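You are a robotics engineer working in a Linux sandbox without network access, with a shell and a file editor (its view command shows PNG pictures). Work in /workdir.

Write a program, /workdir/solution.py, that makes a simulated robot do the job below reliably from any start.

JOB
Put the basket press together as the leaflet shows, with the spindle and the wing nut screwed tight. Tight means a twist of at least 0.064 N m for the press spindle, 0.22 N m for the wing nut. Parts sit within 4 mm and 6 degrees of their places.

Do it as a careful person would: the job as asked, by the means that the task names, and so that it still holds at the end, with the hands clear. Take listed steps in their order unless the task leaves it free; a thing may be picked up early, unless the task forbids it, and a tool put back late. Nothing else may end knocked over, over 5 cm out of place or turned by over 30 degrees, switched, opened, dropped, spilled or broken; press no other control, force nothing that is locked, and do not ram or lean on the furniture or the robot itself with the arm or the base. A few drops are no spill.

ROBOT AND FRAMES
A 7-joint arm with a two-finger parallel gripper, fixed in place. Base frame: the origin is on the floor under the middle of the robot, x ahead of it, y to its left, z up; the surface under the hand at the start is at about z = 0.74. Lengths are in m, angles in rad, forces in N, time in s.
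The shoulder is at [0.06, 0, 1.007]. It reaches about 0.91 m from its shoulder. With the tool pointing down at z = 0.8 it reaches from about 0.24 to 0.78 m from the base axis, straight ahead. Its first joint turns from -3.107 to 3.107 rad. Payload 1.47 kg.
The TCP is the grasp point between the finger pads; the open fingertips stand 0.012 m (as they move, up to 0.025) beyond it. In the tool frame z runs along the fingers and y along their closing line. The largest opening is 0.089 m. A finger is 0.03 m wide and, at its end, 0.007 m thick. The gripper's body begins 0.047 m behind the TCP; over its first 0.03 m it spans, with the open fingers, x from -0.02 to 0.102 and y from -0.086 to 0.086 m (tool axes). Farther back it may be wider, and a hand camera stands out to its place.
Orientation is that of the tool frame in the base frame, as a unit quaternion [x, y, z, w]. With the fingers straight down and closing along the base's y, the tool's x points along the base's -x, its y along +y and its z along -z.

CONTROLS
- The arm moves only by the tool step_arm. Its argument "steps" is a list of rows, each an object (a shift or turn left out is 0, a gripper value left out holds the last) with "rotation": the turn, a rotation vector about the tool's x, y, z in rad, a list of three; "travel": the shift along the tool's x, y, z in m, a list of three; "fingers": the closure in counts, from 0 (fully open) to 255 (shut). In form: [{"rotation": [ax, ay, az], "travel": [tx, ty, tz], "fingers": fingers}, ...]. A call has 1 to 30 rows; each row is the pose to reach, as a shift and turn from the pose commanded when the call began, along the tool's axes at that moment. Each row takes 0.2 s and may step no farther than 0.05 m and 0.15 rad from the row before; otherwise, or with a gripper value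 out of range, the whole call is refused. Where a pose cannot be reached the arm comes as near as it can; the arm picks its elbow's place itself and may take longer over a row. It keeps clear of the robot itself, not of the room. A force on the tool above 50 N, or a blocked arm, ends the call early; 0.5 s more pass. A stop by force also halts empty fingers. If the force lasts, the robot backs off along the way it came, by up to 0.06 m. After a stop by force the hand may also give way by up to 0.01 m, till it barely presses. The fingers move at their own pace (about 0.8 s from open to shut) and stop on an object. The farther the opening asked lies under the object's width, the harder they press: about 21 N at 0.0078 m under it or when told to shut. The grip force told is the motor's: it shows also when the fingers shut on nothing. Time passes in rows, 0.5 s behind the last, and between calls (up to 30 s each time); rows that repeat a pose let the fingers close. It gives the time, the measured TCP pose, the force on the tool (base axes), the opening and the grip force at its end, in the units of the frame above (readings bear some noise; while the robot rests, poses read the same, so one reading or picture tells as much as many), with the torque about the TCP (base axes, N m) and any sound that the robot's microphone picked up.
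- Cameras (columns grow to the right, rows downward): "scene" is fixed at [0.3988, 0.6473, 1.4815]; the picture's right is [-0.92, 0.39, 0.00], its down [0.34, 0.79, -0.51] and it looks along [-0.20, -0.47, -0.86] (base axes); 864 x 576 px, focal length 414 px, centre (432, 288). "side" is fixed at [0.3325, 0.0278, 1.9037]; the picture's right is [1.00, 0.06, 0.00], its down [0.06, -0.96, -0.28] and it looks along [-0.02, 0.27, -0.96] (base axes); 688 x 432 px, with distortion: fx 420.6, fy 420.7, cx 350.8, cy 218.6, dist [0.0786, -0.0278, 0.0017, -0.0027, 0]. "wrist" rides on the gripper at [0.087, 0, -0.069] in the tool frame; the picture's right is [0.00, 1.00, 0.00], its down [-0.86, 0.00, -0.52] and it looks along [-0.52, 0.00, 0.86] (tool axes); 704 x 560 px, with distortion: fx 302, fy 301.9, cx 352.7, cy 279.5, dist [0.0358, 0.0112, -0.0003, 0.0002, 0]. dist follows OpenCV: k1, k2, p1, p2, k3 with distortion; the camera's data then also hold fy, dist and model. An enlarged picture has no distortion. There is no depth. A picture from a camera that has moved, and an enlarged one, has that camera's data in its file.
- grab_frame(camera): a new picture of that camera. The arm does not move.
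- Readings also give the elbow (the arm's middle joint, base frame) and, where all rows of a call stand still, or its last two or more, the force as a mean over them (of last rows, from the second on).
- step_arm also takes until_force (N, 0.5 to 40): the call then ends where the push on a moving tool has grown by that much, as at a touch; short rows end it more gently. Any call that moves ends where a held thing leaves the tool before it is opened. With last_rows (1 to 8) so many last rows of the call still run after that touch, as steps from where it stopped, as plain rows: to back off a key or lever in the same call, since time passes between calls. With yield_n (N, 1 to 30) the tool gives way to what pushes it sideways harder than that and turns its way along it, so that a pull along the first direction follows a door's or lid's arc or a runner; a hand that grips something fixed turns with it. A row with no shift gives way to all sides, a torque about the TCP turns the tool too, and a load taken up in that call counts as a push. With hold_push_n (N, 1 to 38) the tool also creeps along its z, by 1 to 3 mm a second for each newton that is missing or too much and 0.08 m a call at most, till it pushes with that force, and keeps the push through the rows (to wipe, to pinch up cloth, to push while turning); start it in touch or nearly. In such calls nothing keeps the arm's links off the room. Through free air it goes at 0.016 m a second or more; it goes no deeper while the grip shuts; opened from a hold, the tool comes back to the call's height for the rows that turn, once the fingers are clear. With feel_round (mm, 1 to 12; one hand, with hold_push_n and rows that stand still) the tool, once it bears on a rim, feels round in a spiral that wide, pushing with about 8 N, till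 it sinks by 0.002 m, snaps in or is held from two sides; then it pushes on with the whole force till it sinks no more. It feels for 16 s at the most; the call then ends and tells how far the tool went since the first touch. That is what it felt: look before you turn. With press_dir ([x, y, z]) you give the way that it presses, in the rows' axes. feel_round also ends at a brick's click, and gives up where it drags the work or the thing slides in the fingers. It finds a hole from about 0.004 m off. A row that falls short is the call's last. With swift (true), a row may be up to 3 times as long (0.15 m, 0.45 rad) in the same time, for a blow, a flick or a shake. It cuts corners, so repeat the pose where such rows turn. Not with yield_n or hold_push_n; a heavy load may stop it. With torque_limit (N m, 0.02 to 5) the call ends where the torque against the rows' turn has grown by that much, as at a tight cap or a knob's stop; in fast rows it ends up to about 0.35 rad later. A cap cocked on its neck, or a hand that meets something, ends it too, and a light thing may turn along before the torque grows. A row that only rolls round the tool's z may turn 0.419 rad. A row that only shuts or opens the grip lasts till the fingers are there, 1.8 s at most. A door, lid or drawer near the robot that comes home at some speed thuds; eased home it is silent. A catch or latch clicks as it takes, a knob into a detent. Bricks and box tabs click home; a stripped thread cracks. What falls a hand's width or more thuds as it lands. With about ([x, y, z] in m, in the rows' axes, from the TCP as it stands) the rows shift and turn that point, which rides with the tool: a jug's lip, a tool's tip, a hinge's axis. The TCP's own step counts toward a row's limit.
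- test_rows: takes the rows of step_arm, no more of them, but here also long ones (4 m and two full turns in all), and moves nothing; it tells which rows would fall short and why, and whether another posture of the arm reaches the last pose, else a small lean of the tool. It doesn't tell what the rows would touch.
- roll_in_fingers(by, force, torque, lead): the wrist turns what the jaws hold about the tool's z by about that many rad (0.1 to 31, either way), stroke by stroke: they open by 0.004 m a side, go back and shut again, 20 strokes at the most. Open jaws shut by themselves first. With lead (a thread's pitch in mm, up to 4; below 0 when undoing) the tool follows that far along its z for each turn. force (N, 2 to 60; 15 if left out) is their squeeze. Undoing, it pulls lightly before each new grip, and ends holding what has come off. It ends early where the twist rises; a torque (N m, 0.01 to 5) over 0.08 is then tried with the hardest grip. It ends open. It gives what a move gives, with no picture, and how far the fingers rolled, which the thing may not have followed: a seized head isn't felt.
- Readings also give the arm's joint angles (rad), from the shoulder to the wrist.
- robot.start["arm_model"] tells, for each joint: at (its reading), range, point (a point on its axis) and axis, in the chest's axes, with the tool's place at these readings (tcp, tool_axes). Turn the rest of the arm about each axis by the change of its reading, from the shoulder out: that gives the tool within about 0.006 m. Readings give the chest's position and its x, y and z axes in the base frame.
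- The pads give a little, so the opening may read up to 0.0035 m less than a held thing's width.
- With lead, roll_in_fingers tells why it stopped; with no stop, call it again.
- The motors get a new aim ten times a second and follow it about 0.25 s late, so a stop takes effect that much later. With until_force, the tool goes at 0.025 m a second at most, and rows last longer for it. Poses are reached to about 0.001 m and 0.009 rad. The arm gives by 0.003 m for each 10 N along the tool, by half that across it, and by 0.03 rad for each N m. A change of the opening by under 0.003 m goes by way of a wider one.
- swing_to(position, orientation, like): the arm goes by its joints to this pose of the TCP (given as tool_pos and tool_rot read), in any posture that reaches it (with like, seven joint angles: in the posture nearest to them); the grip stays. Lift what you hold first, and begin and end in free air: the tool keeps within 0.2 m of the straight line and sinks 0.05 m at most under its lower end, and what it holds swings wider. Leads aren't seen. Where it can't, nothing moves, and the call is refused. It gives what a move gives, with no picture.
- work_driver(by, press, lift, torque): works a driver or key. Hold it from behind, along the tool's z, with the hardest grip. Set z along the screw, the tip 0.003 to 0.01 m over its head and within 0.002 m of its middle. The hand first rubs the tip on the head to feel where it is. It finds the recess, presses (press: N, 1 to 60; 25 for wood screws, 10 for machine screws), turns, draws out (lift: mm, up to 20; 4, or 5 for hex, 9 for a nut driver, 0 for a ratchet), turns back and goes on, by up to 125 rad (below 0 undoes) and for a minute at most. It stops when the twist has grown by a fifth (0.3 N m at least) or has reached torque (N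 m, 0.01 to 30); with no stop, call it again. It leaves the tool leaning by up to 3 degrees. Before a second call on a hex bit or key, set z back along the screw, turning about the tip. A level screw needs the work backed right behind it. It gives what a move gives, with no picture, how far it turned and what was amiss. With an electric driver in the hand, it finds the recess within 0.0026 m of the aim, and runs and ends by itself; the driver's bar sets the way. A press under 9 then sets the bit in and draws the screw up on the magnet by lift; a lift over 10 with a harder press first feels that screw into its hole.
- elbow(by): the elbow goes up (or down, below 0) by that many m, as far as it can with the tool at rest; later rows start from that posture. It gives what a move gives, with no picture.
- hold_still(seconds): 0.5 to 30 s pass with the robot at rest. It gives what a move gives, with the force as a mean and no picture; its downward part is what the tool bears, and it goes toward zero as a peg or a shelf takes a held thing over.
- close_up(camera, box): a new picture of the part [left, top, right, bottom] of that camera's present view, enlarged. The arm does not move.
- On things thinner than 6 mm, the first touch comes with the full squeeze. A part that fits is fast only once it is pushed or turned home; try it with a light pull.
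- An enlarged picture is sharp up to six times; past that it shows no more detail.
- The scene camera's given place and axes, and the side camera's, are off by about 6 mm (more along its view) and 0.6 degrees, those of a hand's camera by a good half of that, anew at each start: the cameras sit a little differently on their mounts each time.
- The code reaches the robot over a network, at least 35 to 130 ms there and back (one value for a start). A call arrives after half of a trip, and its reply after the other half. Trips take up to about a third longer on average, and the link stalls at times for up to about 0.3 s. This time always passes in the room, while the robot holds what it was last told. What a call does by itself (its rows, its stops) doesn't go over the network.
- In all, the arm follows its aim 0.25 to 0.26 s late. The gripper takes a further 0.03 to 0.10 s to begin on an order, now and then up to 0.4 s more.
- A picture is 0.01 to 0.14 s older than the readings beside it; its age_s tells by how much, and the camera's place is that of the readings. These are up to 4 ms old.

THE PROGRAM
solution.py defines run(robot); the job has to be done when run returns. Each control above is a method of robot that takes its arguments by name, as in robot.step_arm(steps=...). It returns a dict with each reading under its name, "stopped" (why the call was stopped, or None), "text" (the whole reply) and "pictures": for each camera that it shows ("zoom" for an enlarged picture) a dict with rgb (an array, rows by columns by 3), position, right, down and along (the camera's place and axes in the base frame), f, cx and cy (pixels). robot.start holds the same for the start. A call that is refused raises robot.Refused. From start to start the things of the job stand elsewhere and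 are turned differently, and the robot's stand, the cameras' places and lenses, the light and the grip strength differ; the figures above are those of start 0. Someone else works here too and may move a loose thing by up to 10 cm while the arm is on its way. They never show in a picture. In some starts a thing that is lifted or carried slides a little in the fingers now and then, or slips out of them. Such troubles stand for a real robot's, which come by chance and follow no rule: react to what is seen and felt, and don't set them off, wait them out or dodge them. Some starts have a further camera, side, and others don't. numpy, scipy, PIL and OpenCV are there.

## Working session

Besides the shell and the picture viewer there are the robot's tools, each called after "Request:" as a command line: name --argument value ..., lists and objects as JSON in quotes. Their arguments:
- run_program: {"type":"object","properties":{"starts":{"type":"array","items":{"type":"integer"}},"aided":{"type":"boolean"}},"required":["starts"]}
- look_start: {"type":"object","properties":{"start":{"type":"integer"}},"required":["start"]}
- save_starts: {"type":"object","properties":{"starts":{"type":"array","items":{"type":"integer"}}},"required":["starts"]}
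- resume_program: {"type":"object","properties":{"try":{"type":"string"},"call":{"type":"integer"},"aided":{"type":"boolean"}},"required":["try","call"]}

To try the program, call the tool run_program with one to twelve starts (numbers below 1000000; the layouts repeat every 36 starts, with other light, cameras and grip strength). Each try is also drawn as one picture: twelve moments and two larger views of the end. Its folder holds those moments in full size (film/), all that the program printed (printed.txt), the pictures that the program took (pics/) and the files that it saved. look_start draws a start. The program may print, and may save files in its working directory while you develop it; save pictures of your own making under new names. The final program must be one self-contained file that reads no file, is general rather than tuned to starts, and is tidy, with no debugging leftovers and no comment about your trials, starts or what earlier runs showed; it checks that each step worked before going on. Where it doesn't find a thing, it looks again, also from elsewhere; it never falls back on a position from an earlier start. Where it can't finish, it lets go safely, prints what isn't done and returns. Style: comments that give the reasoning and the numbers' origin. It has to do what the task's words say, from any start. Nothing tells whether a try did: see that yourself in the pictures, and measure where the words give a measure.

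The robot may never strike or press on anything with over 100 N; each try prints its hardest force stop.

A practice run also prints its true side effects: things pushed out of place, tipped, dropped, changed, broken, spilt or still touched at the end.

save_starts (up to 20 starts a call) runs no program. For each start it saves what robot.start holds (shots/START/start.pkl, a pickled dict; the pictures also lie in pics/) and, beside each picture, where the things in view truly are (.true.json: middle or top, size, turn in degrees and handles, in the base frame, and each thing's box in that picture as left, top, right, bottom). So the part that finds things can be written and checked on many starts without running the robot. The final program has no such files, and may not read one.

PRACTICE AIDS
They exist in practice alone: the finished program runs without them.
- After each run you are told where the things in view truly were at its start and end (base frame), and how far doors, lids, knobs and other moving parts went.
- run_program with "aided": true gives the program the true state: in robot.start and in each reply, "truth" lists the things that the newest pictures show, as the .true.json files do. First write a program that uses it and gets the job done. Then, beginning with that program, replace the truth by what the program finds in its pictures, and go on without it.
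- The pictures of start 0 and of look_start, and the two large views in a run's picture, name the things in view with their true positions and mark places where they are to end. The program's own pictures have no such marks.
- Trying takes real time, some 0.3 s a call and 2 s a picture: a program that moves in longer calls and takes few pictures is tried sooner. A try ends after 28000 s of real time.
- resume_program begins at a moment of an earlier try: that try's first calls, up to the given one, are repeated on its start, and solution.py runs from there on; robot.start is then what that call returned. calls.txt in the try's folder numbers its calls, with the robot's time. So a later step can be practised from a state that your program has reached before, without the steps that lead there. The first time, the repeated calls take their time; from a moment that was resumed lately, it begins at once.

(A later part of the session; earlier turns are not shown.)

```bash
cd /workdir; cat dev/src/80_press.py; ls runs/054_start260 runs/054_start260/pics | tail -40
```

```text
# ---------------------------------------------------------------------------
# The leaflet's steps. Each tells whether it is done, and is called again till it is.
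# ---------------------------------------------------------------------------

HUB_TOP = FLOOR + DISC.height + FOLLOWER.height
SPINDLE_TOP = SPINDLE_HOME + SPINDLE_LENGTH
NUT_HOME = HUB_TOP + 2 * BLOCK.height + WASHER.height
# The room that the press will take up.
PRESS = (tube(0.069, 0, FLOOR + STAVE_TOP) + HOOP.solids.at(upright((FLOOR + STAVE_SHOULDER) * UP, PI / 2))
         + tube(BLOCK.radius, 0, NUT_HOME) + tube(BORE, 0, SPINDLE_TOP))
# Some 40 to 50 % more than the task asks for, since a twist is read with a noise of 0.02 N m.
SPINDLE_TWIST, NUT_TWIST = 0.1, 0.31


class Job(Worker):
    def survey(self):
        arm, bench = self.arm, self.bench
        # The wrist may begin turned far round: unwind it high above the table.
        expect(arm.lift(max(0.01, 1.15 - arm.pose[2, 3])))
        expect(arm.unwind())
        arm.raise_elbow()

        views, first = [], polar(arm.pose[:3, 3])[1]
        for heading in (first, 0.4, -0.4, 1.2, -1.2):
            views.append(self.overview(0.42, heading, 1.27))
            bench.tint = np.median(views[-1].image[:300, :, 1:], (0, 1))
            if bench.spot(bench.pan, views[-1:]):
                break
        else:
            raise GiveUp('the pan is nowhere to be seen')
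        centre, heading = bench.pan.pose[:3, 3] + FLOOR * UP, polar(bench.pan.pose[:3, 3])[1]
        views += [self.overview(0.5, heading + 0.7), self.overview(0.56, heading), self.overview(0.58, heading - 0.55)]
        views += [self.view_from(centre, roll, 0.0, 0.46) for roll in (-1.6, 1.6)]
        self.calibrate(views)

        for distance, aside in [(0.4, -0.9), (0.4, 1.0), (0.68, 0.45), (0.68, -0.35), (0.3, 0.0), (None, None)]:
            missing = [thing for thing in bench.things if thing.base is None and not thing.known
                       and not bench.spot(thing, views)]
            if not missing:
                break
            if distance is None:
                raise GiveUp('not found: ' + ', '.join(thing.name for thing in missing))
            views.append(self.overview(distance, heading + aside))
        bench.map_room(views)
        # Now that it is known where the hand may go, views from as near as the work will be.
        self.calibrate(views + [self.view_from(centre, roll, 0.3, 0.31) for roll in (2.2, 0.0)])
        return True

    def calibrate(self, views):
        self.bench.take_tint(views)
        error = self.bench.calibrate(views)
        if error is None:
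            raise Mishap("the pictures of the pan don't agree")
        self.arm.error = error

    def draw_pan_near(self):
        """The parts go in from straight above, which the arm can do up to 0.635 m from its first axis.

        A pan that stands farther off is drawn in by its ring of sockets, with the fingers as a hook.
        """
        arm, bench, pan = self.arm, self.bench, self.bench.pan
        distance, heading = polar(pan.pose[:3, 3])
        if distance < 0.635:
            return True
        others = bench.solids(pan)
        aside = max((0, 0.2, -0.2, 0.4, -0.4), key=lambda aside: others.gap(
            PAN.solids.at(shifted(pan.pose, (0.625 - distance) / np.cos(aside) * level(heading + aside))), 0.015))
        opening, play = 0.03, 0.034            # fingers so far open meet the ring so far from its middle
        back = -level(heading + aside)
        inside = hand_pose(apply(pan.pose, (FLOOR + 0.005 + fingertip(opening)) * UP), heading + aside)
        arm.fingers(opening)
        self.travel(shifted(inside, 0.1 * UP))
        if self.track(pan, arm.look()):
            expect(arm.line(inside, until_force=6))
            arm.line(shifted(inside, (play + (distance - 0.622) / np.cos(aside)) * back), pace=0.004, until_force=30)
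            log('dragged', arm.reply['stopped'], arm.reply['wrist_force'])  #dev
            pan.put(shifted(pan.pose, max(0, (arm.pose - inside)[:3, 3] @ back - play) * back))
            arm.line(shifted(arm.pose, -0.012 * back))
            self.withdraw(pan)
        self.find(pan)
        return False

    def clear_behind(self):
        """The arm can't reach over the finished press for a far part, so that is fetched while the pan is empty."""
        bench = self.bench
        if self.held:
            return self.set_down([])
        for thing in [bench.hoop, bench.follower, *bench.blocks, bench.washer, bench.nut]:
            later = Plan(bench, thing, *(part for part in bench.things if part.shape in GRIPS))
            later.kit += PRESS.at(bench.pan.pose)
            if not later.can_take(Goal(None, thing.pose)):
                with contextlib.suppress(GiveUp):      # if it can't be moved, it may yet be got when its turn comes
                    self.pick_for(thing, [spot for spot in free_spots(bench, thing) if later.can_take(spot)])
                    return False
        return True

    def stack(self, thing, z, top, short=0.0):
        """Put a round part on the press's axis, with its underside at z; from top on down it is guided."""
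        return self.fit(thing, [Goal(self.bench.pan, upright(z * UP, yaw), top - z, short) for yaw in ALL_ROUND])

    def next_of(self, things):
        """Of these like parts, the one to go on with: that in the hand, one that may be in the way, else the nearest.

        A stave that lies flat on the table waits till the rack has room for the hand to stand it up.
        """
        def rank(thing):
            propped = thing.pose[2, 3] > TABLE + 0.01 or lean_of(thing.pose) > 0.1
            astray = propped and thing.base is not self.bench.rack
            return thing is not self.held, not astray, thing.shape in FALLEN, polar(thing.pose[:3, 3])[0]

        return min((thing for thing in things if thing not in self.fitted), key=rank)

    def fit_disc(self):
        return self.stack(self.bench.disc, FLOOR, SOCKET_TOP)

    def fit_staves(self, count):
        """Till so many are in. From the far side round to the near one, so that only the last goes in between two."""
        bench, stave = self.bench, self.next_of(self.bench.staves)
        sockets = [socket_pose(k) for k in range(12)
                   if all(apart(socket_pose(k), other.seat) > 0.01 for other in self.fitted)]
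        socket = max(sockets, key=lambda seat: polar(apply(bench.pan.pose, seat[:3, 3]))[0])
        self.fit(stave, [Goal(bench.pan, socket @ spin(yaw), SOCKET_TOP - FLOOR) for yaw in (0, PI)])
        return len(self.fitted.intersection(bench.staves)) >= count

    def fit_hoop(self):
        """It rests on the staves' shoulders, with its ears square to the spout."""
        seats = [upright((FLOOR + STAVE_SHOULDER) * UP, yaw) for yaw in (PI / 2, -PI / 2)]
        return self.fit(self.bench.hoop, [Goal(self.bench.pan, seat, STAVE_TOP - STAVE_SHOULDER) for seat in seats])

    def fit_follower(self):
        return self.stack(self.bench.follower, FLOOR + DISC.height, FLOOR + STAVE_TOP)

    def fit_spindle(self):
        return self.stack(self.bench.spindle, SPINDLE_LOOSE, HUB_TOP)

    def screw_spindle(self):
        arm, pan, spindle = self.arm, self.bench.pan, self.bench.spindle
        here = Goal(pan, spindle.seat)
        leg = Plan(self.bench, spindle).best(here, grips_at((0, 0), ALL_ROUND, 0.016, 0.14, [0.0]), [here])
        if not leg:
            raise GiveUp("the hand can't get at the spindle from straight above")
        self.take(spindle, leg[0])
        start = arm.pose[2, 3]
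        arm.call('roll_in_fingers', by=31, force=15, torque=SPINDLE_TWIST, lead=1000 * PITCH)
        tight = 'torque asked' in arm.reply['text']
        log('rolled', 1000 * (arm.pose[2, 3] - start), arm.reply['text'].split('chest axes')[-1][50:].replace('\n', ' '), arm.reply['stopped'])  #dev
        sunk = max(SPINDLE_HOME, spindle.seat[2, 3] + arm.pose[2, 3] - start)
        spindle.put(pose((SPINDLE_HOME if tight else sunk) * UP), pan)
        self.withdraw(spindle)
        expect(arm.unwind())
        return self.seated(spindle) and tight

    def fit_lower_block(self):
        """The spindle's top would meet the palm, so this block slides down its last 16 mm by itself."""
        return self.stack(self.next_of(self.bench.blocks), HUB_TOP, SPINDLE_TOP, 0.016)

    def fit_upper_block(self):
        return self.stack(self.next_of(self.bench.blocks), HUB_TOP + BLOCK.height, SPINDLE_TOP)

    def fit_washer(self):
        return self.stack(self.bench.washer, HUB_TOP + 2 * BLOCK.height, SPINDLE_TOP)

    def fit_nut(self):
        return self.stack(self.bench.nut, NUT_LOOSE, SPINDLE_TOP)

    def screw_nut(self):
        """By half turns, from a quarter turn to one side of the arm to as much to the other."""
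        arm, pan, nut = self.arm, self.bench.pan, self.bench.nut
        grips = grips_at((0, 0), [0, PI], 0.030, 0.005, [0.0], play=0.01)
        snug = tight = False
        for _ in range(30):
            grip = min(grips, key=lambda grip: abs(wrap(roll_of(nut.pose @ grip.seat) - 0.9)))
            T = shifted(nut.pose @ grip.seat, (self.passing(nut, grip) + 0.004) * UP)
            if apart(T, arm.pose) > 0.005 or lean_of(arm.pose) < PI - 0.05:
                arm.fingers(grip.opening)
                self.travel(T)
            expect(arm.roll(roll_of(arm.pose) - roll_of(T)))
            T, support = self.measure(nut, [self.look_at(nut, pan)], turns=0.7)
            if support > SURE:
                nut.put(upright((T[2, 3] - TABLE) * UP, yaw_of(T) - yaw_of(pan.pose)), pan)
            if tight:
                return nut.seat[2, 3] < NUT_HOME + 0.003
            self.grasp(nut, grip)
            start = roll_of(arm.pose)
            if snug:
                tight = self.tighten(NUT_TWIST)
            else:
                snug = bool(arm.roll(start + PI / 2, PITCH, pace=0.14, torque_limit=0.5 * NUT_TWIST))
            turned = start - roll_of(arm.pose)
            log('stroke', snug, tight, turned, 1000 * nut.seat[2, 3], arm.reply['wrist_force'], arm.reply['moment'], 1000 * arm.width)  #dev
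            nut.put(shifted(nut.seat @ spin(-turned), -PITCH * turned / (2 * PI) * UP), pan)
            arm.fingers(grip.opening)
            self.withdraw(nut, 0.01)
        raise GiveUp("the wing nut doesn't come tight")

    def tighten(self, twist):
        """Turn on in small steps till the hand, at rest, holds this twist. Tells whether it came to that."""
        arm = self.arm
        while roll_of(arm.pose) > -PI / 2:
            expect(arm.roll(0.07, PITCH, pace=0.04))
            log('twist', roll_of(arm.pose), arm.reply['moment'], arm.reply['wrist_force'], 1000 * arm.width)  #dev
            if arm.reply['moment'][2] > twist:
                for _ in range(3): arm.call('hold_still', seconds=0.5); log('held', arm.reply['moment'])  #dev
                return True
        return False

    def inspect(self):
        """With the hand clear, see from two sides that all that shows of the press is still in place."""
        bench = self.bench
        centre = apply(bench.pan.pose, HUB_TOP * UP)
        self.withdraw(bench.nut)
        self.arm.fingers(OPEN)
        views = [self.view_from(centre, roll, 0.0, 0.3) for roll in (1.2, -1.2)]
        self.track(bench.pan, views[-1])
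        for thing in bench.within(bench.pan):
            T, support = refine(thing.shape, thing.pose, views, bench.solids(thing), SEATED_PLAY)
            log('end', thing.name, support, 1000 * (T - thing.pose)[:3, 3], np.degrees(rotvec(T @ inverse(thing.pose))))  #dev
            # The disc is hidden by now, and of the others little shows.
            if thing is not bench.disc and (support < SURE / 2 or not close(T, thing.pose, 0.004, 0.1)):
                raise GiveUp(f'the {thing.name} seems to have left its place')
        return True

    def steps(self):
        return [('finding the parts', self.survey), ('the pan', self.draw_pan_near),
                ('fetching far parts', self.clear_behind), ('the drain disc', self.fit_disc),
                *[(f'stave {count}', functools.partial(self.fit_staves, count)) for count in range(1, 13)],
                ('the hoop', self.fit_hoop), ('the follower', self.fit_follower), ('the spindle', self.fit_spindle),
                ('tightening the spindle', self.screw_spindle), ('the lower block', self.fit_lower_block),
                ('the upper block', self.fit_upper_block), ('the washer', self.fit_washer),
                ('the wing nut', self.fit_nut), ('tightening the wing nut', self.screw_nut),
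                ('the last look', self.inspect)]

    def work(self):
        steps = self.steps()
        try:
            while steps:
                self.done = len(self.steps()) - len(steps)  #dev
                if self.done < SKIP: steps.pop(0); continue  #dev
                self.persist(*steps[0])
                steps.pop(0)
            print('The press is put together.')
        except Exception as reason:            # whatever ends the work, nothing is to be left in the fingers
            import traceback; traceback.print_exc(file=LOG); print('CRASH') if not isinstance(reason, GiveUp) else None  #dev
            print(f'Stopped: {reason}. Not done: ' + ', '.join(name for name, _ in steps) + '.')
            self.leave()


def run(robot):
    robot = Counted(robot)  #dev
    job = Job(robot)  #dev
    if resumed(job): return  #dev
    return job.work()  #dev
    Job(robot).work()
257_zoom.json
257_zoom.png
261_zoom.json
261_zoom.png
270_zoom.json
270_zoom.png
279_zoom.json
279_zoom.png
282_zoom.json
282_zoom.png
291_zoom.json
291_zoom.png
299_zoom.json
299_zoom.png
303_zoom.json
303_zoom.png
312_zoom.json
312_zoom.png
318_zoom.json
318_zoom.png
321_zoom.json
321_zoom.png
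330_zoom.json
330_zoom.png
336_zoom.json
336_zoom.png
339_zoom.json
339_zoom.png
348_zoom.json
348_zoom.png
356_zoom.json
356_zoom.png
360_zoom.json
360_zoom.png
369_zoom.json
369_zoom.png
372_zoom.json
372_zoom.png
382_zoom.json
382_zoom.png
```

```bash
cd /workdir; tail -60 runs/054_start260/calls.txt | cut -c1-260
```

```text
319 541.0 s step_arm
320 541.7 s step_arm
321 542.5 s step_arm
322 543.7 s step_arm
323 603.2 s roll_in_fingers
324 605.4 s step_arm
325 607.5 s step_arm
326 607.5 s close_up
327 609.0 s step_arm
328 610.4 s step_arm
329 610.4 s close_up
330 614.9 s step_arm
331 615.7 s step_arm
332 616.5 s step_arm
333 617.2 s step_arm
334 618.4 s step_arm
335 642.9 s roll_in_fingers
336 645.1 s step_arm
337 646.5 s step_arm
338 646.5 s close_up
339 648.6 s step_arm
340 651.2 s step_arm
341 652.0 s step_arm
342 652.9 s elbow
343 654.0 s step_arm
344 654.8 s step_arm
345 655.8 s step_arm
346 656.7 s elbow
347 657.9 s step_arm
348 660.3 s step_arm
349 661.1 s step_arm
350 662.0 s elbow
351 662.7 s step_arm
352 663.5 s step_arm
353 664.7 s step_arm
354 665.7 s elbow
355 666.5 s step_arm
356 667.3 s step_arm
357 668.0 s step_arm
358 668.9 s elbow
359 669.7 s step_arm
360 670.5 s step_arm
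361 671.3 s step_arm
362 672.1 s elbow
363 672.9 s step_arm
364 673.7 s step_arm
365 674.5 s step_arm
366 675.3 s elbow
367 676.1 s step_arm
368 676.9 s step_arm
369 677.7 s step_arm
370 678.6 s elbow
371 679.3 s step_arm
372 680.1 s step_arm
373 680.9 s step_arm
374 681.8 s elbow
375 682.5 s step_arm
376 683.4 s step_arm
377 684.1 s step_arm
378 684.9 s step_arm
```

```bash
cd /workdir; ls runs/054_start260; cat dev/build.py; cat dev/x12.py; ls dev; sed -n 1,201p dev/src/10_geometry.py
```

```text
calls.txt
film
film.png
pics
printed.txt
solution.py
"""build.py final | dev [RUN CALL] [x=experiment.py]"""
import sys,glob,base64,re
src=''.join(open(f).read() for f in sorted(glob.glob('/workdir/dev/src/*.py')))
a=[x for x in sys.argv[1:] if not x.startswith('x=')]; xs=[x[2:] for x in sys.argv if x.startswith('x=')]
if a[0]=='final': src=''.join(l for l in src.splitlines(True) if not l.rstrip().endswith('#dev'))
else:
    blob=base64.b64encode(open(f'/workdir/runs/{a[1]}/state_{a[2]}.z','rb').read()).decode() if len(a)>1 else ''
    src+=f'\nRESUME={blob!r}\nRESUME_CALL={a[2] if len(a)>1 else 0}\n'+open('/workdir/dev/devtail.py').read()+''.join(open('/workdir/dev/'+x).read() for x in xs)
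compile(src,'solution.py','exec'); open('/workdir/solution.py','w').write(src); print(len(src.splitlines()),'lines')

def experiment(job, goal):
    job.work()
    arm, pan, nut = job.arm, job.bench.pan, job.bench.nut
    grips = grips_at((0, 0), [0, PI], 0.030, 0.005, [0.0], play=0.01)
    def locate():
        grip = min(grips, key=lambda grip: abs(wrap(roll_of(nut.pose @ grip.seat) - 0.5)))
        T = shifted(nut.pose @ grip.seat, (job.passing(nut, grip) + 0.004) * UP)
        arm.fingers(grip.opening); job.travel(T)
        T, support = job.measure(nut, [job.look_at(nut, pan)], turns=0.7)
        nut.put(upright((T[2, 3] - TABLE) * UP, yaw_of(T) - yaw_of(pan.pose)), pan)
        return grip, np.degrees(yaw_of(nut.seat)), np.degrees(yaw_of(pan.pose))
    grip, y0, p0 = locate()
    for target in (0.12, 0.18, 0.22, 0.26, 0.30):
        job.grasp(nut, grip); ms = []
        for _ in range(22):
            arm.roll(0.04, 0, pace=0.04); ms.append(arm.reply['moment'][2])
            if np.mean(ms[-2:]) > target and len(ms) > 1: break
        arm.fingers(grip.opening); job.withdraw(nut, 0.01)
        grip, y, p = locate()
        print(f'target {target} twists {ms} nut turned on {wrap(y0 - y, 180):.1f} pan {p - p0:.1f}')
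    job.withdraw(nut, 0.06)
a.jpg
anyhow.pkl
anyhow2.pkl
b.jpg
base0.py
build.py
c.jpg
cal23.pkl
cases.py
d.jpg
d1.py
devtail.py
e.jpg
e1.py
e10.py
e11.py
e12.py
e13.py
e14.py
e15.py
e16.py
e17.py
e18.py
e19.py
e2.py
e20.py
e3.py
e4.py
e5.py
e6.py
e7.py
e8.py
e9.py
ed.py
final_v12.py
fit0.py
h.py
h0.pkl
h1.pkl
held.pkl
held_res.pkl
io0.py
kin0.py
last.sh
lastpics.py
leaf.png
lib.py
lint.py
m_pan.py
m_rest.py
m_scene0.jpg
m_scene1.jpg
m_scene2.jpg
m_scene3.jpg
m_side0.jpg
m_side1.jpg
m_side2.jpg
m_side3.jpg
m_st.py
mont.py
o1.txt
o2.txt
pics.py
seated.pkl
show.py
slides.py
src
src_v1
src_v10
src_v11
src_v12
src_v2
src_v3
src_v4
src_v5
src_v6
src_v7
src_v8
src_v9
stats.py
t1.py
t10.py
t11.py
t12.py
t13.py
t14.py
t15.py
t16.py
t17.py
t18.py
t19.py
t2.py
t20.py
t21.py
t22.py
t23.py
t24.py
t25.py
t26.py
t27.py
t28.py
t29.py
t3.py
t30.py
t31.py
t32.py
t33.py
t34.py
t35.py
t36.py
t37.py
t38.py
t39.py
t4.py
t40.py
t41.py
t42.py
t43.py
t44.py
t45.py
t46.py
t47.py
t48.py
t49.py
t5.py
t50.py
t51.py
t52.py
t53.py
t54.py
t55.py
t56.py
t57.py
t58.py
t59.py
t6.py
t60.py
t61.py
t62.py
t63.py
t7.py
t70.py
t71.py
t72.py
t73.py
t8.py
t9.py
top23.jpg
top29.jpg
truth.py
x1.py
x10.py
x11.py
x12.py
x2.py
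x3.py
x4.py
x5.py
x6.py
x7.py
x8.py
x9.py
"""Puts the basket press together as its leaflet shows.

The order is: drain disc, twelve staves, hoop, follower, spindle (screwed in), two blocks, washer, wing nut
(screwed on). All that is known of the table comes from the wrist camera: a part's colour says roughly where it
is, and a model of its edges, fitted to the pictures, says exactly. Each part is looked at before it is gripped,
while it is held over its place, and after it is let go. A step that did not work is done again from what is
then seen, so a part that was moved, has slid or has fallen is simply found and taken anew.

Lengths are in m, angles in rad, forces in N; poses are in the robot's base frame unless a comment names another.
"""
import collections
import contextlib
import copy
import functools
import itertools

import cv2
import numpy as np
from scipy.ndimage import distance_transform_edt, gaussian_filter1d, map_coordinates
from scipy.optimize import least_squares
from scipy.spatial.transform import Rotation

PI = np.pi
UP = np.array([0.0, 0.0, 1.0])


# ---------------------------------------------------------------------------
# Poses (4 x 4 matrices) and solids
# ---------------------------------------------------------------------------

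def turn(axis, angle):
    """Rotation matrix about the x (0), y (1) or z (2) axis."""
    return Rotation.from_rotvec(np.eye(3)[axis] * angle).as_matrix()


def pose(p=(0, 0, 0), R=np.eye(3)):
    T = np.eye(4)
    T[:3, :3], T[:3, 3] = R, p
    return T


def upright(p, yaw=0.0):
    return pose(p, turn(2, yaw))


def spin(angle):
    return upright((0, 0, 0), angle)


def shifted(T, by):
    return pose(T[:3, 3] + by, T[:3, :3])


def at_height(T, z):
    return shifted(T, (z - T[2, 3]) * UP)


def inverse(T):
    return pose(-T[:3, :3].T @ T[:3, 3], T[:3, :3].T)


def apply(T, points):
    return np.asarray(points) @ T[:3, :3].T + T[:3, 3]


def rotvec(R):
    return Rotation.from_matrix(R[:3, :3]).as_rotvec()


def yaw_of(T):
    return np.arctan2(T[1, 0] - T[0, 1], T[0, 0] + T[1, 1])


def lean_of(T):
    return np.arccos(np.clip(T[2, 2], -1, 1))


def wrap(angle, period=2 * PI):
    return (angle + period / 2) % period - period / 2


def level(angle):
    """Level unit vector with this heading."""
    return np.array([np.cos(angle), np.sin(angle), 0.0])


def length(v):
    return np.linalg.norm(v, axis=-1)


def apart(A, B):
    """Level distance between two poses."""
    return length(A[:2, 3] - B[:2, 3])


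def close(A, B, shift, angle):
    """Whether two poses differ by less than this shift and this angle."""
    return length(A[:3, 3] - B[:3, 3]) < shift and length(rotvec(inverse(A) @ B)) < angle


def ramp(x, low, high):
    return np.clip((x - low) / (high - low), 0, 1)


CUBE = np.array(list(itertools.product((-1, 1), repeat=3)))
DRUM = np.array([level(k * PI / 8) + z * UP for k in range(16) for z in (-1, 1)])


class Solids:
    """A set of boxes and tubes, for clearances and for what hides what.

    Each has a pose, three half sizes and, for a tube, the radius of the middle of its wall (below 0
    for a box); the first half size of a tube is half its wall. skin holds points on the surfaces.
    """

    def __init__(self, poses=(), halves=(), radii=(), skin=()):
        self.poses, self.halves = np.reshape(poses, (-1, 4, 4)), np.reshape(halves, (-1, 3))
        self.radii, self.skin = np.reshape(radii, -1), np.reshape(skin, (-1, 3))

    def __add__(self, other):
        return joined([self, other])

    def at(self, T):
        return Solids(T @ self.poses, self.halves, self.radii, apply(T, self.skin))

    def lowest(self, T):
        """The height of the lowest point, with the set at T."""
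        return (self.skin @ T[2, :3]).min() + T[2, 3]

    def near(self, points, within):
        """Those solids that may come within this distance of the points."""
        centres = self.poses[:, :3, 3]
        sizes = self.halves + np.maximum(self.radii, 0)[:, None] * [1, 1, 0]
        reach = np.einsum('nij,nj->ni', abs(self.poses[:, :3, :3]), sizes) + within
        keep = ((centres + reach > points.min(0)) & (centres - reach < points.max(0))).all(1)
        return Solids(self.poses[keep], self.halves[keep], self.radii[keep])

    def distance(self, points):
        """Distance of each point from the nearest solid, below 0 inside one."""
        local = self.poses[:, :3, :3].transpose(0, 2, 1) @ (points.T - self.poses[:, :3, 3:])
        tubes = self.radii >= 0
        local[tubes, 0] = np.sqrt(local[tubes, 0] ** 2 + local[tubes, 1] ** 2) - self.radii[tubes, None]
        local[tubes, 1] = 0
        out = abs(local) - self.halves[..., None]
        return (np.sqrt((np.maximum(out, 0) ** 2).sum(1)) + np.minimum(out.max(1), 0)).min(0, initial=1)

    def gap(self, other, most=0.03):
        """The least distance from another set, or most if it is more."""
        for one, points in ((self, other.skin), (other, self.skin)):
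            if len(one.skin):
                points = points[((points > one.skin.min(0) - most) & (points < one.skin.max(0) + most)).all(1)]
                if len(points):
                    most = min(most, one.near(points, most).distance(points).min())
        return most

    def hide(self, points, eye):
        """Which of the points can't be seen from eye: each ray is walked in steps that skip no solid."""
        solids = self.near(np.vstack([points, eye]), 0)
        ways = length(eye - points)
        rays = (eye - points) / ways[:, None]
        gone = np.full(len(points), 0.002)
        hidden = np.zeros(len(points), bool)
        for _ in range(40):
            live = ~hidden & (gone < ways)
            gap = solids.distance(points[live] + gone[live, None] * rays[live])
            hidden[live] = gap < -0.0002
            gone[live] += np.maximum(gap, 0.0015)
        return hidden

    def corners(self):
        """For each solid, the points that span its hull."""
        for T, half, radius in zip(self.poses, self.halves, self.radii):
            yield apply(T, CUBE * half if radius < 0 else DRUM * [radius + half[0], radius + half[0], half[2]])


def joined(sets):
    sets = [Solids(), *sets]
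    return Solids(*(np.concatenate([getattr(one, name) for one in sets])
                    for name in ('poses', 'halves', 'radii', 'skin')))


def spaced(low, high, pitch=0.012):
    return np.linspace(low, high, int(np.ceil((high - low) / pitch)) + 1)


def spans(ranges):
    """Rows of a lower and an upper bound; a single number stands for minus and plus that."""
    return np.array([(-one, one) if np.isscalar(one) else sorted(one) for one in ranges])


def box(xs, ys, zs):
    bounds = spans([xs, ys, zs])
    grid = np.array(list(itertools.product(*(spaced(*pair) for pair in bounds))))
    return Solids(pose(bounds.mean(1)), np.ptp(bounds, axis=1) / 2, -1, grid[(grid[..., None] == bounds).any((1, 2))])


def tube(radius, bottom, top, bore=0.0):
    wall = (radius - bore) / 2 if bore else radius
    skin = [r * level(angle) + z * UP for r in spaced(bore, radius) for z in spaced(bottom, top)
            if r == radius or z in (bottom, top) for angle in np.linspace(0, 2 * PI, int(r * 600) + 6)]
    return Solids(pose((bottom + top) / 2 * UP), (wall, wall, (top - bottom) / 2), radius - wall, skin)
```

View /workdir/runs/054_start260/film.png

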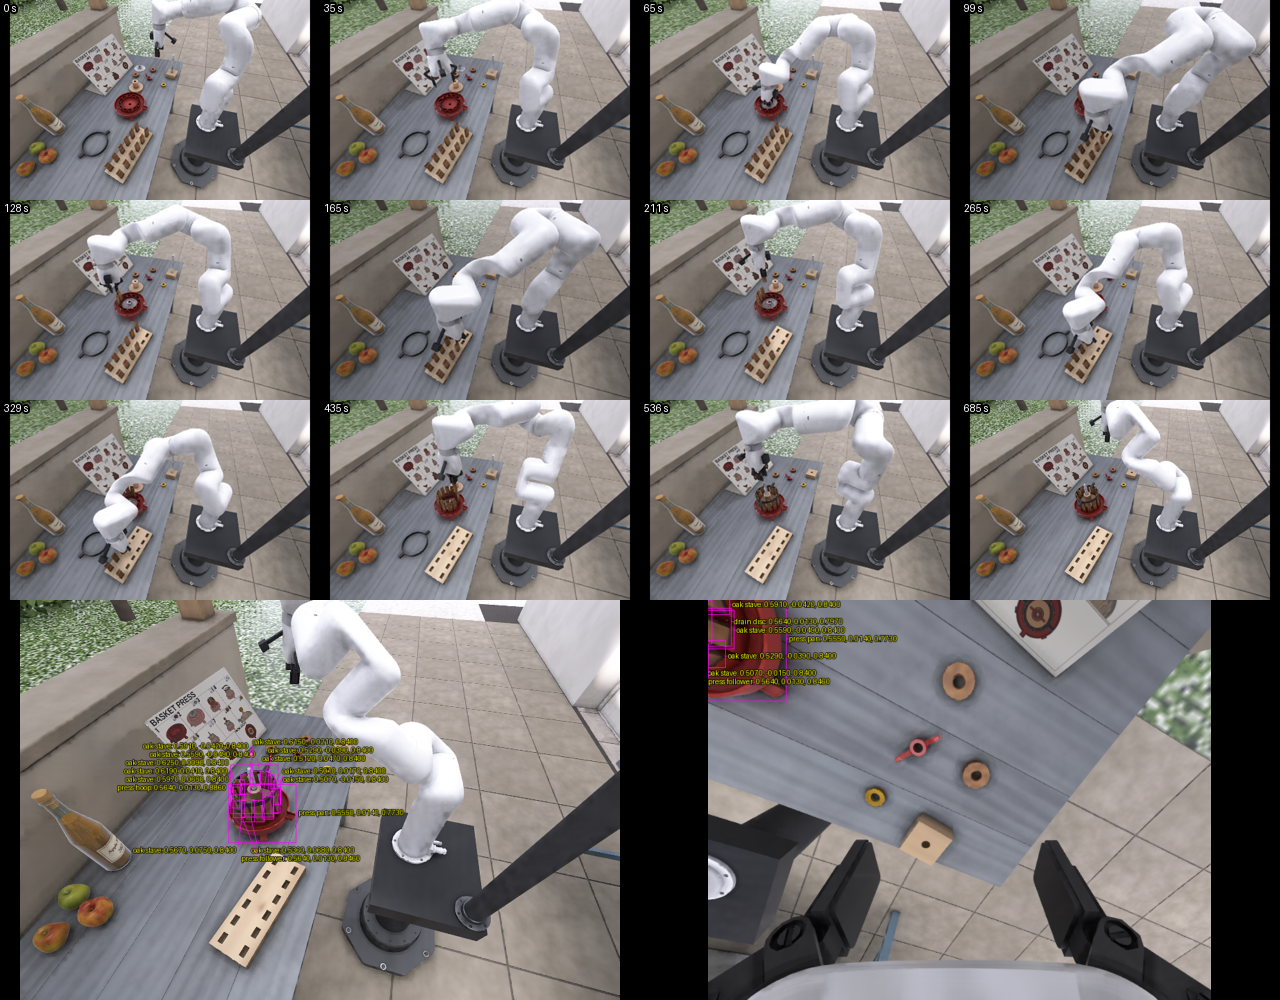

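```bash
cd /workdir; cat dev/devtail.py; sed -n 1,140p dev/src/20_parts.py | grep -n "def \|^[A-Z_]* =" ; grep -n "def slack\|def wrist_of\|def roll_of\|def forearm_line\|def hand_pose\|def to_joint_like" -A14 dev/src/*.py | cut -d- -f3- | head -130
cat > solution.py <<'E'
import numpy as np
def run(robot):
    r = robot.start
    def show(r): print(np.round(r['joint angles'],2), np.round(r['elbow'],3), np.round(r['tool_pos'],3), np.round(r['tool_rot'],3), r.get('stopped'))
    show(r); print(r['text'])
    print(r.get('arm_model'))
    for k in range(3):
        r = robot.elbow(by=0.3); show(r); print(r['text'][:300])
E
```

```text
import pickle, base64, zlib, time
np.set_printoptions(precision=3, suppress=True, linewidth=200)
CALLS = [RESUME_CALL]
import sys
LOG = sys.stdout if 'pics' in globals() else open('log.txt', 'w')
class Counted:
    def __init__(s, robot): s._r = robot; s.start = robot.start; s.Refused = robot.Refused; Counted.last = robot.start
    def __getattr__(s, name):
        def call(**kw):
            r = getattr(s._r, name)(**kw); CALLS[0] += 1
            if 'tool_pos' in r: Counted.last = r
            if 'fell short' in r['text'] or 'falls short' in r['text'] or 'ound' in r['text'].split('\n')[-1] or (r.get('stopped') and not ('until_force' in kw or 'torque_limit' in kw)): log('!!', name, [l for l in r['text'].split('\n') if not l.startswith(('t:', 'tool_', 'wrist_f', 'moment', 'grip', 'joint', 'elbow', 'chest'))])
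            return r
        return call
def log(*a):
    print(f'[{CALLS[0]} {Counted.last["t"]:.0f}]', *[f'{x:.2f}' if isinstance(x, (float, np.floating)) else np.round(x, 3 if np.abs(x).max() < 3.2 else 1) if isinstance(x, (np.ndarray,)) else x for x in a], flush=True, file=LOG)
def ref(job, t): return None if t is None else 'arm' if t is job.arm else job.bench.things.index(t)
def deref(job, i): return None if i is None else job.arm if i == 'arm' else job.bench.things[i]
def mark(name, job, goal=None):
    b = job.bench
    st = dict(things=[(t.seat, ref(job, t.base), t.depth) for t in b.things], fallen={i: FALLEN.index(t.shape) for i, t in enumerate(b.things) if t.shape in FALLEN}, fitted=[ref(job, t) for t in job.fitted], tint=b.tint, table=b.table.astype('f2'), room=np.minimum(b.room, .12).astype('f2'), error=job.arm.error, bias=job.arm.bias,
              pivot=job.arm.pivot, held=ref(job, job.held), grip=job.grip and tuple(job.grip), goal=goal and (ref(job, goal.base), *goal[1:]), meant=job.goal and (ref(job, job.goal.base), *job.goal[1:]), extra={k: getattr(job, k) for k in EXTRA if hasattr(job, k)})
    open(f'state_{CALLS[0]}.z', 'wb').write(zlib.compress(pickle.dumps(st)))
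    if name != 'mouth': log('==', name, 'q', np.array(Counted.last['joint angles']).round(1))
EXTRA = ['tries', 'done']
SKIP = 0
def load(job, blob):
    st = pickle.loads(zlib.decompress(blob)); b = job.bench
    for t, (seat, base, *d) in zip(b.things, st['things']): t.put(seat, deref(job, base), *(d or [t.depth if t.base is deref(job, base) else 0]))
    job.fitted = set([deref(job, i) for i in st['fitted']] if 'fitted' in st else b.within(b.pan))
    for i, k in st.get("fallen", {}).items(): b.things[i].shape = FALLEN[k]
    b.tint, b.table, b.room = st['tint'], st['table'].astype(float), st['room'].astype(float)
    job.arm.error, job.arm.bias, job.arm.pivot = st['error'], st['bias'], st['pivot']
    job.held = deref(job, st['held']); job.grip = st['grip'] and Grip(*st['grip'])
    if job.grip and np.isscalar(job.grip.skew): job.grip = job.grip._replace(skew=spin(job.grip.skew))
    m = st.get('meant') or st['goal']; job.goal = Goal(deref(job, m[0]), *m[1:]) if m else Goal(b.pan, np.eye(4))
    for k, v in st['extra'].items(): setattr(job, k, v)
    return st['goal'] and Goal(deref(job, st['goal'][0]), *st['goal'][1:])
def resumed(job):
    goal = load(job, base64.b64decode(RESUME)) if RESUME else None
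    global SKIP
    SKIP = getattr(job, 'done', 0)
    if 'experiment' in globals():
        experiment(job, goal); return True
8:TABLE = 0.74                       # as the task gives it; the calibration corrects what is seen of it
9:FLOOR = 0.045                      # of the pan, above the table
13:RACK_HOLES = [(0.046 * (i - 2.5), y) for i in range(6) for y in (-0.032, 0.032)]
16:BORE = 0.0088                      # radius of the holes that go over the spindle, under their chamfers
17:ROUNDED = 0.0007                   # by so much a rounded corner shifts the edge that one sees
18:PITCH = 0.003                      # of the spindle's thread
20:NUT_LOOSE = 0.2103                 # the height of the wing nut where the thread begins
21:SURE = 0.5                         # a part's edges find a support of 0.6 to 0.9 where it is, up to 0.45 in clutter
24:def circle(radius, z, ridge=False):
31:def line(*corners, pitch=0.004, ridge=False):
41:def frame(x, y, z, **how):
45:def posts(x, y, bottom, top, **how):
49:def moved(edges, T):
53:def both_ways(edges):
65:    def __init__(self, solids, edges, colour, face, flanks=(), period=0.0, blur=0.0005, sure=SURE):
72:    def edges_from(self, eye):
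89:    def __init__(self, standing, roll, width, height, colour, **more):
95:    def edges_from(self, eye):
99:def socket_pose(k):
104:def ring_shape(radius, height, colour):
110:PAN = Shape(
117:DISC = Shape(
121:SURE_IN_PAN = {DISC: 0.72}         # the empty pan's rings pass for its edges with a support of up to 0.66
122:FOLLOWER = Shape(
126:BLOCK = ring_shape(0.026, 0.022, 'brown')
127:WASHER = ring_shape(0.0188, 0.012, 'yellow')
128:HOOP = Shape(
135:WING = [(0.015, 0.024), (0.032, 0.04), (0.044, 0.04), (0.044, 0.028)]       # a wing's back, from the hub outward
136:NUT = Shape(
dev/src/20_parts.py:217:def hand_pose(p, yaw, tilt=0.0):
    """Fingers down, the camera on the side that yaw points to; a tilt swings the fingertips that way."""
    return pose(p, turn(2, yaw) @ FLIP @ turn(1, tilt))


def polar(p):
    """Distance and heading of a point from the arm's first axis."""
    return length(p[:2] - SHOULDER[:2]), np.arctan2(p[1] - SHOULDER[1], p[0] - SHOULDER[0])


def cartesian(distance, heading, z):
    return SHOULDER * [1, 1, 0] + distance * level(heading) + z * UP


dev/src/20_parts.py:231:def wrist_of(T):
    behind = T[:3, 3] - WRIST_BACK * T[:3, 2]
    out = behind - SHOULDER
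    out -= (out @ T[:3, 2]) * T[:3, 2]
    return behind - WRIST_ASIDE * out / length(out)


dev/src/20_parts.py:238:def slack(T):
    """How much farther the arm could stretch at this pose."""
    return UPPER_ARM + FOREARM - length(wrist_of(T) - SHOULDER)


dev/src/20_parts.py:243:def forearm_line(T):
    """Points along the forearm, with the elbow up."""
    wrist = wrist_of(T)
    span = min(length(wrist - SHOULDER), UPPER_ARM + FOREARM - 1e-6)
    along = (wrist - SHOULDER) / length(wrist - SHOULDER)
    across = UP - along[2] * along
    ahead = (span ** 2 + UPPER_ARM ** 2 - FOREARM ** 2) / (2 * span)
    elbow = SHOULDER + ahead * along + np.sqrt(max(0, UPPER_ARM ** 2 - ahead ** 2)) * across / length(across)
    return np.linspace(wrist, elbow, 12)


dev/src/20_parts.py:254:def roll_of(T):
    """How far the hand is turned against the arm, anticlockwise from above; 0 with the camera outward."""
    return wrap(yaw_of(T[:3, :3] @ FLIP) - polar(T[:3, 3])[1])


dev/src/20_parts.py:259:def to_joint_like(T):
    """A pose as distance, heading, height, roll and lean: straight lines in these suit the arm."""
    (distance, heading), roll = polar(T[:3, 3]), roll_of(T)
    return np.r_[distance, heading, T[2, 3], roll, rotvec(turn(2, -heading - roll) @ T[:3, :3] @ FLIP)]


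def from_joint_like(c):
    return pose(cartesian(*c[:3]), turn(2, c[1] + c[3]) @ Rotation.from_rotvec(c[4:]).as_matrix() @ FLIP)
```

Request:
resume_program --try "054_start260" --call 340

```text
start 260: the program ran to its end; ended at 654 s after 3 calls; force stops 0; side effects: none; picture: runs/055_start260/film.png
truly, at the start (base frame, m): press pan middle [0.555, 0.014, 0.773], turned -94.0 degrees; oak stave middle [0.436, 0.411, 0.801], turned -102.0 degrees; oak stave middle [0.426, 0.366, 0.801], turned -102.0 degrees; oak stave middle [0.416, 0.321, 0.801], turned -102.0 degrees; oak stave middle [0.406, 0.276, 0.801], turned -102.0 degrees; oak stave middle [0.397, 0.231, 0.801], turned -102.0 degrees; oak stave middle [0.387, 0.186, 0.801], turned -102.0 degrees; oak stave middle [0.498, 0.397, 0.801], turned -102.0 degrees; oak stave middle [0.489, 0.353, 0.801], turned -102.0 degrees; oak stave middle [0.479, 0.308, 0.801], turned -102.0 degrees; oak stave middle [0.469, 0.263, 0.801], turned -102.0 degrees; oak stave middle [0.459, 0.218, 0.801], turned -102.0 degrees; oak stave middle [0.449, 0.173, 0.801], turned -102.0 degrees; press hoop middle [0.658, 0.3, 0.747], turned 67.0 degrees; drain disc middle [0.663, -0.426, 0.752], turned 168.0 degrees; press follower middle [0.6, -0.178, 0.777], turned -110.0 degrees
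truly, at the end (base frame, m): press pan middle [0.555, 0.014, 0.773], turned -94.0 degrees; oak stave middle [0.507, -0.015, 0.84], turned 116.0 degrees; oak stave middle [0.536, 0.068, 0.84], turned -154.0 degrees; oak stave middle [0.567, 0.075, 0.84], turned 176.0 degrees; oak stave middle [0.597, 0.065, 0.84], turned 146.0 degrees; oak stave middle [0.619, 0.041, 0.84], turned 116.0 degrees; oak stave middle [0.625, 0.009, 0.84], turned -94.0 degrees; oak stave middle [0.501, 0.017, 0.84], turned -93.0 degrees; oak stave middle [0.512, 0.047, 0.84], turned -124.0 degrees; oak stave middle [0.529, -0.039, 0.84], turned 146.0 degrees; oak stave middle [0.559, -0.049, 0.84], turned 176.0 degrees; oak stave middle [0.591, -0.042, 0.84], turned -153.0 degrees; oak stave middle [0.615, -0.021, 0.84], turned -123.0 degrees; press hoop middle [0.564, 0.013, 0.886], turned 87.0 degrees; drain disc middle [0.564, 0.013, 0.797], turned -120.0 degrees; press follower middle [0.564, 0.013, 0.846], turned -98.0 degrees
 -0.01, 0.0]
gripper_width: 0.0695
grip_force: 0.0
joint angles: [-3.054, -1.025, 1.593, 1.134, 1.063, 1.77, -0.353]
elbow: [0.3159, -0.0273, 1.1588]
out of reach, approached as far as the arm can: row 9 (row 9: joint 1 at its end (1 is at the shoulder); short by 0.021 m and 0.017 rad)
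joints allow a turn about the tool's z of: [3.316, -2.618]
chest position: [-0.0, -0.0, 1.007]
chest axes: [[1.0, 0.0, 0.0], [0.0, 1.0, 0.0], [0.0, 0.0, 1.0]]
{'at': [-0.59725, 0.02705, -0.06231, 1.88391, 0.00262, 1.22993, 2.48116], 'range': [[-3.05433, 3.05433], [-2.02458, 2.05949], [-3.05433, 3.05433], [-0.05236, 3.15905], [-3.05433, 3.05433], [-1.65806, 3.10669], [-3.05433, 3.05433]], 'point': [[0.06, 0.0, 0.0], [0.06, 0.0, 0.0], [0.0665, -0.0045, 0.2929], [0.108, -0.0366, 0.2915], [0.3836, -0.2503, 0.2503], [0.3836, -0.2503, 0.2503], [0.4437, -0.2969, 0.1534]], 'axis': [[0.0, 0.0, 1.0], [0.5623, 0.8269, 0.0], [0.0224, -0.0152, 0.9996], [0.6127, 0.7903, -0.0017], [0.7447, -0.5781, -0.3336], [0.6134, 0.7898, 0.0008], [0.001, 0.0002, -1.0]], 'slides': [False, False, False, False, False, False, False], 'tcp': [0.4439, -0.2969, 0.0036], 'tool_axes': [[-1.0, -0.0001, -0.001], [-0.0001, 1.0, 0.0002], [0.001, 0.0002, -1.0]]}
[-3.05 -1.01  1.61  1.13  1.04  1.76 -0.35] [ 0.313 -0.03   1.163] [ 0.561 -0.359  1.018] [ 0.932 -0.363  0.003  0.   ] None
t: 652.1
tool_pos: [0.5614, -0.3587, 1.0183]
tool_rot: [0.932, -0.363, 0.003, 0.0]
wrist_force: [0.2, -0.2, 0.5]
moment: [0.0, -0.01, 0.02]
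gripper_width: 0.0695
grip_force: 0.0
joint angles: [-3.054, -1.012, 1.613, 1.134, 1.045, 1.759, -0.347]
elbow: [0.3127, -0.0304, 1.1634]
out of reach, approach
[-3.05 -1.01  1.61  1.13  1.04  1.76 -0.35] [ 0.314 -0.03   1.158] [ 0.561 -0.359  1.018] [ 0.932 -0.363  0.003  0.   ] None
t: 653.0
tool_pos: [0.5614, -0.3587, 1.0181]
tool_rot: [0.932, -0.363, 0.003, 0.0]
wrist_force: [0.1, 0.3, -0.7]
moment: [0.05, 0.0, -0.05]
gripper_width: 0.0695
grip_force: 0.1
joint angles: [-3.054, -1.012, 1.613, 1.134, 1.045, 1.759, -0.347]
elbow: [0.3138, -0.0301, 1.1581]
out of reach, approach
[-3.05 -1.01  1.61  1.13  1.04  1.76 -0.35] [ 0.314 -0.03   1.158] [ 0.561 -0.359  1.018] [ 0.932 -0.363  0.003  0.   ] None
t: 653.9
tool_pos: [0.5614, -0.3587, 1.0182]
tool_rot: [0.932, -0.363, 0.003, 0.0]
wrist_force: [0.2, -0.2, 0.0]
moment: [0.02, -0.03, -0.01]
gripper_width: 0.0695
grip_force: 0.1
joint angles: [-3.054, -1.012, 1.613, 1.134, 1.045, 1.759, -0.347]
elbow: [0.3138, -0.0301, 1.1581]
out of reach, approa
```

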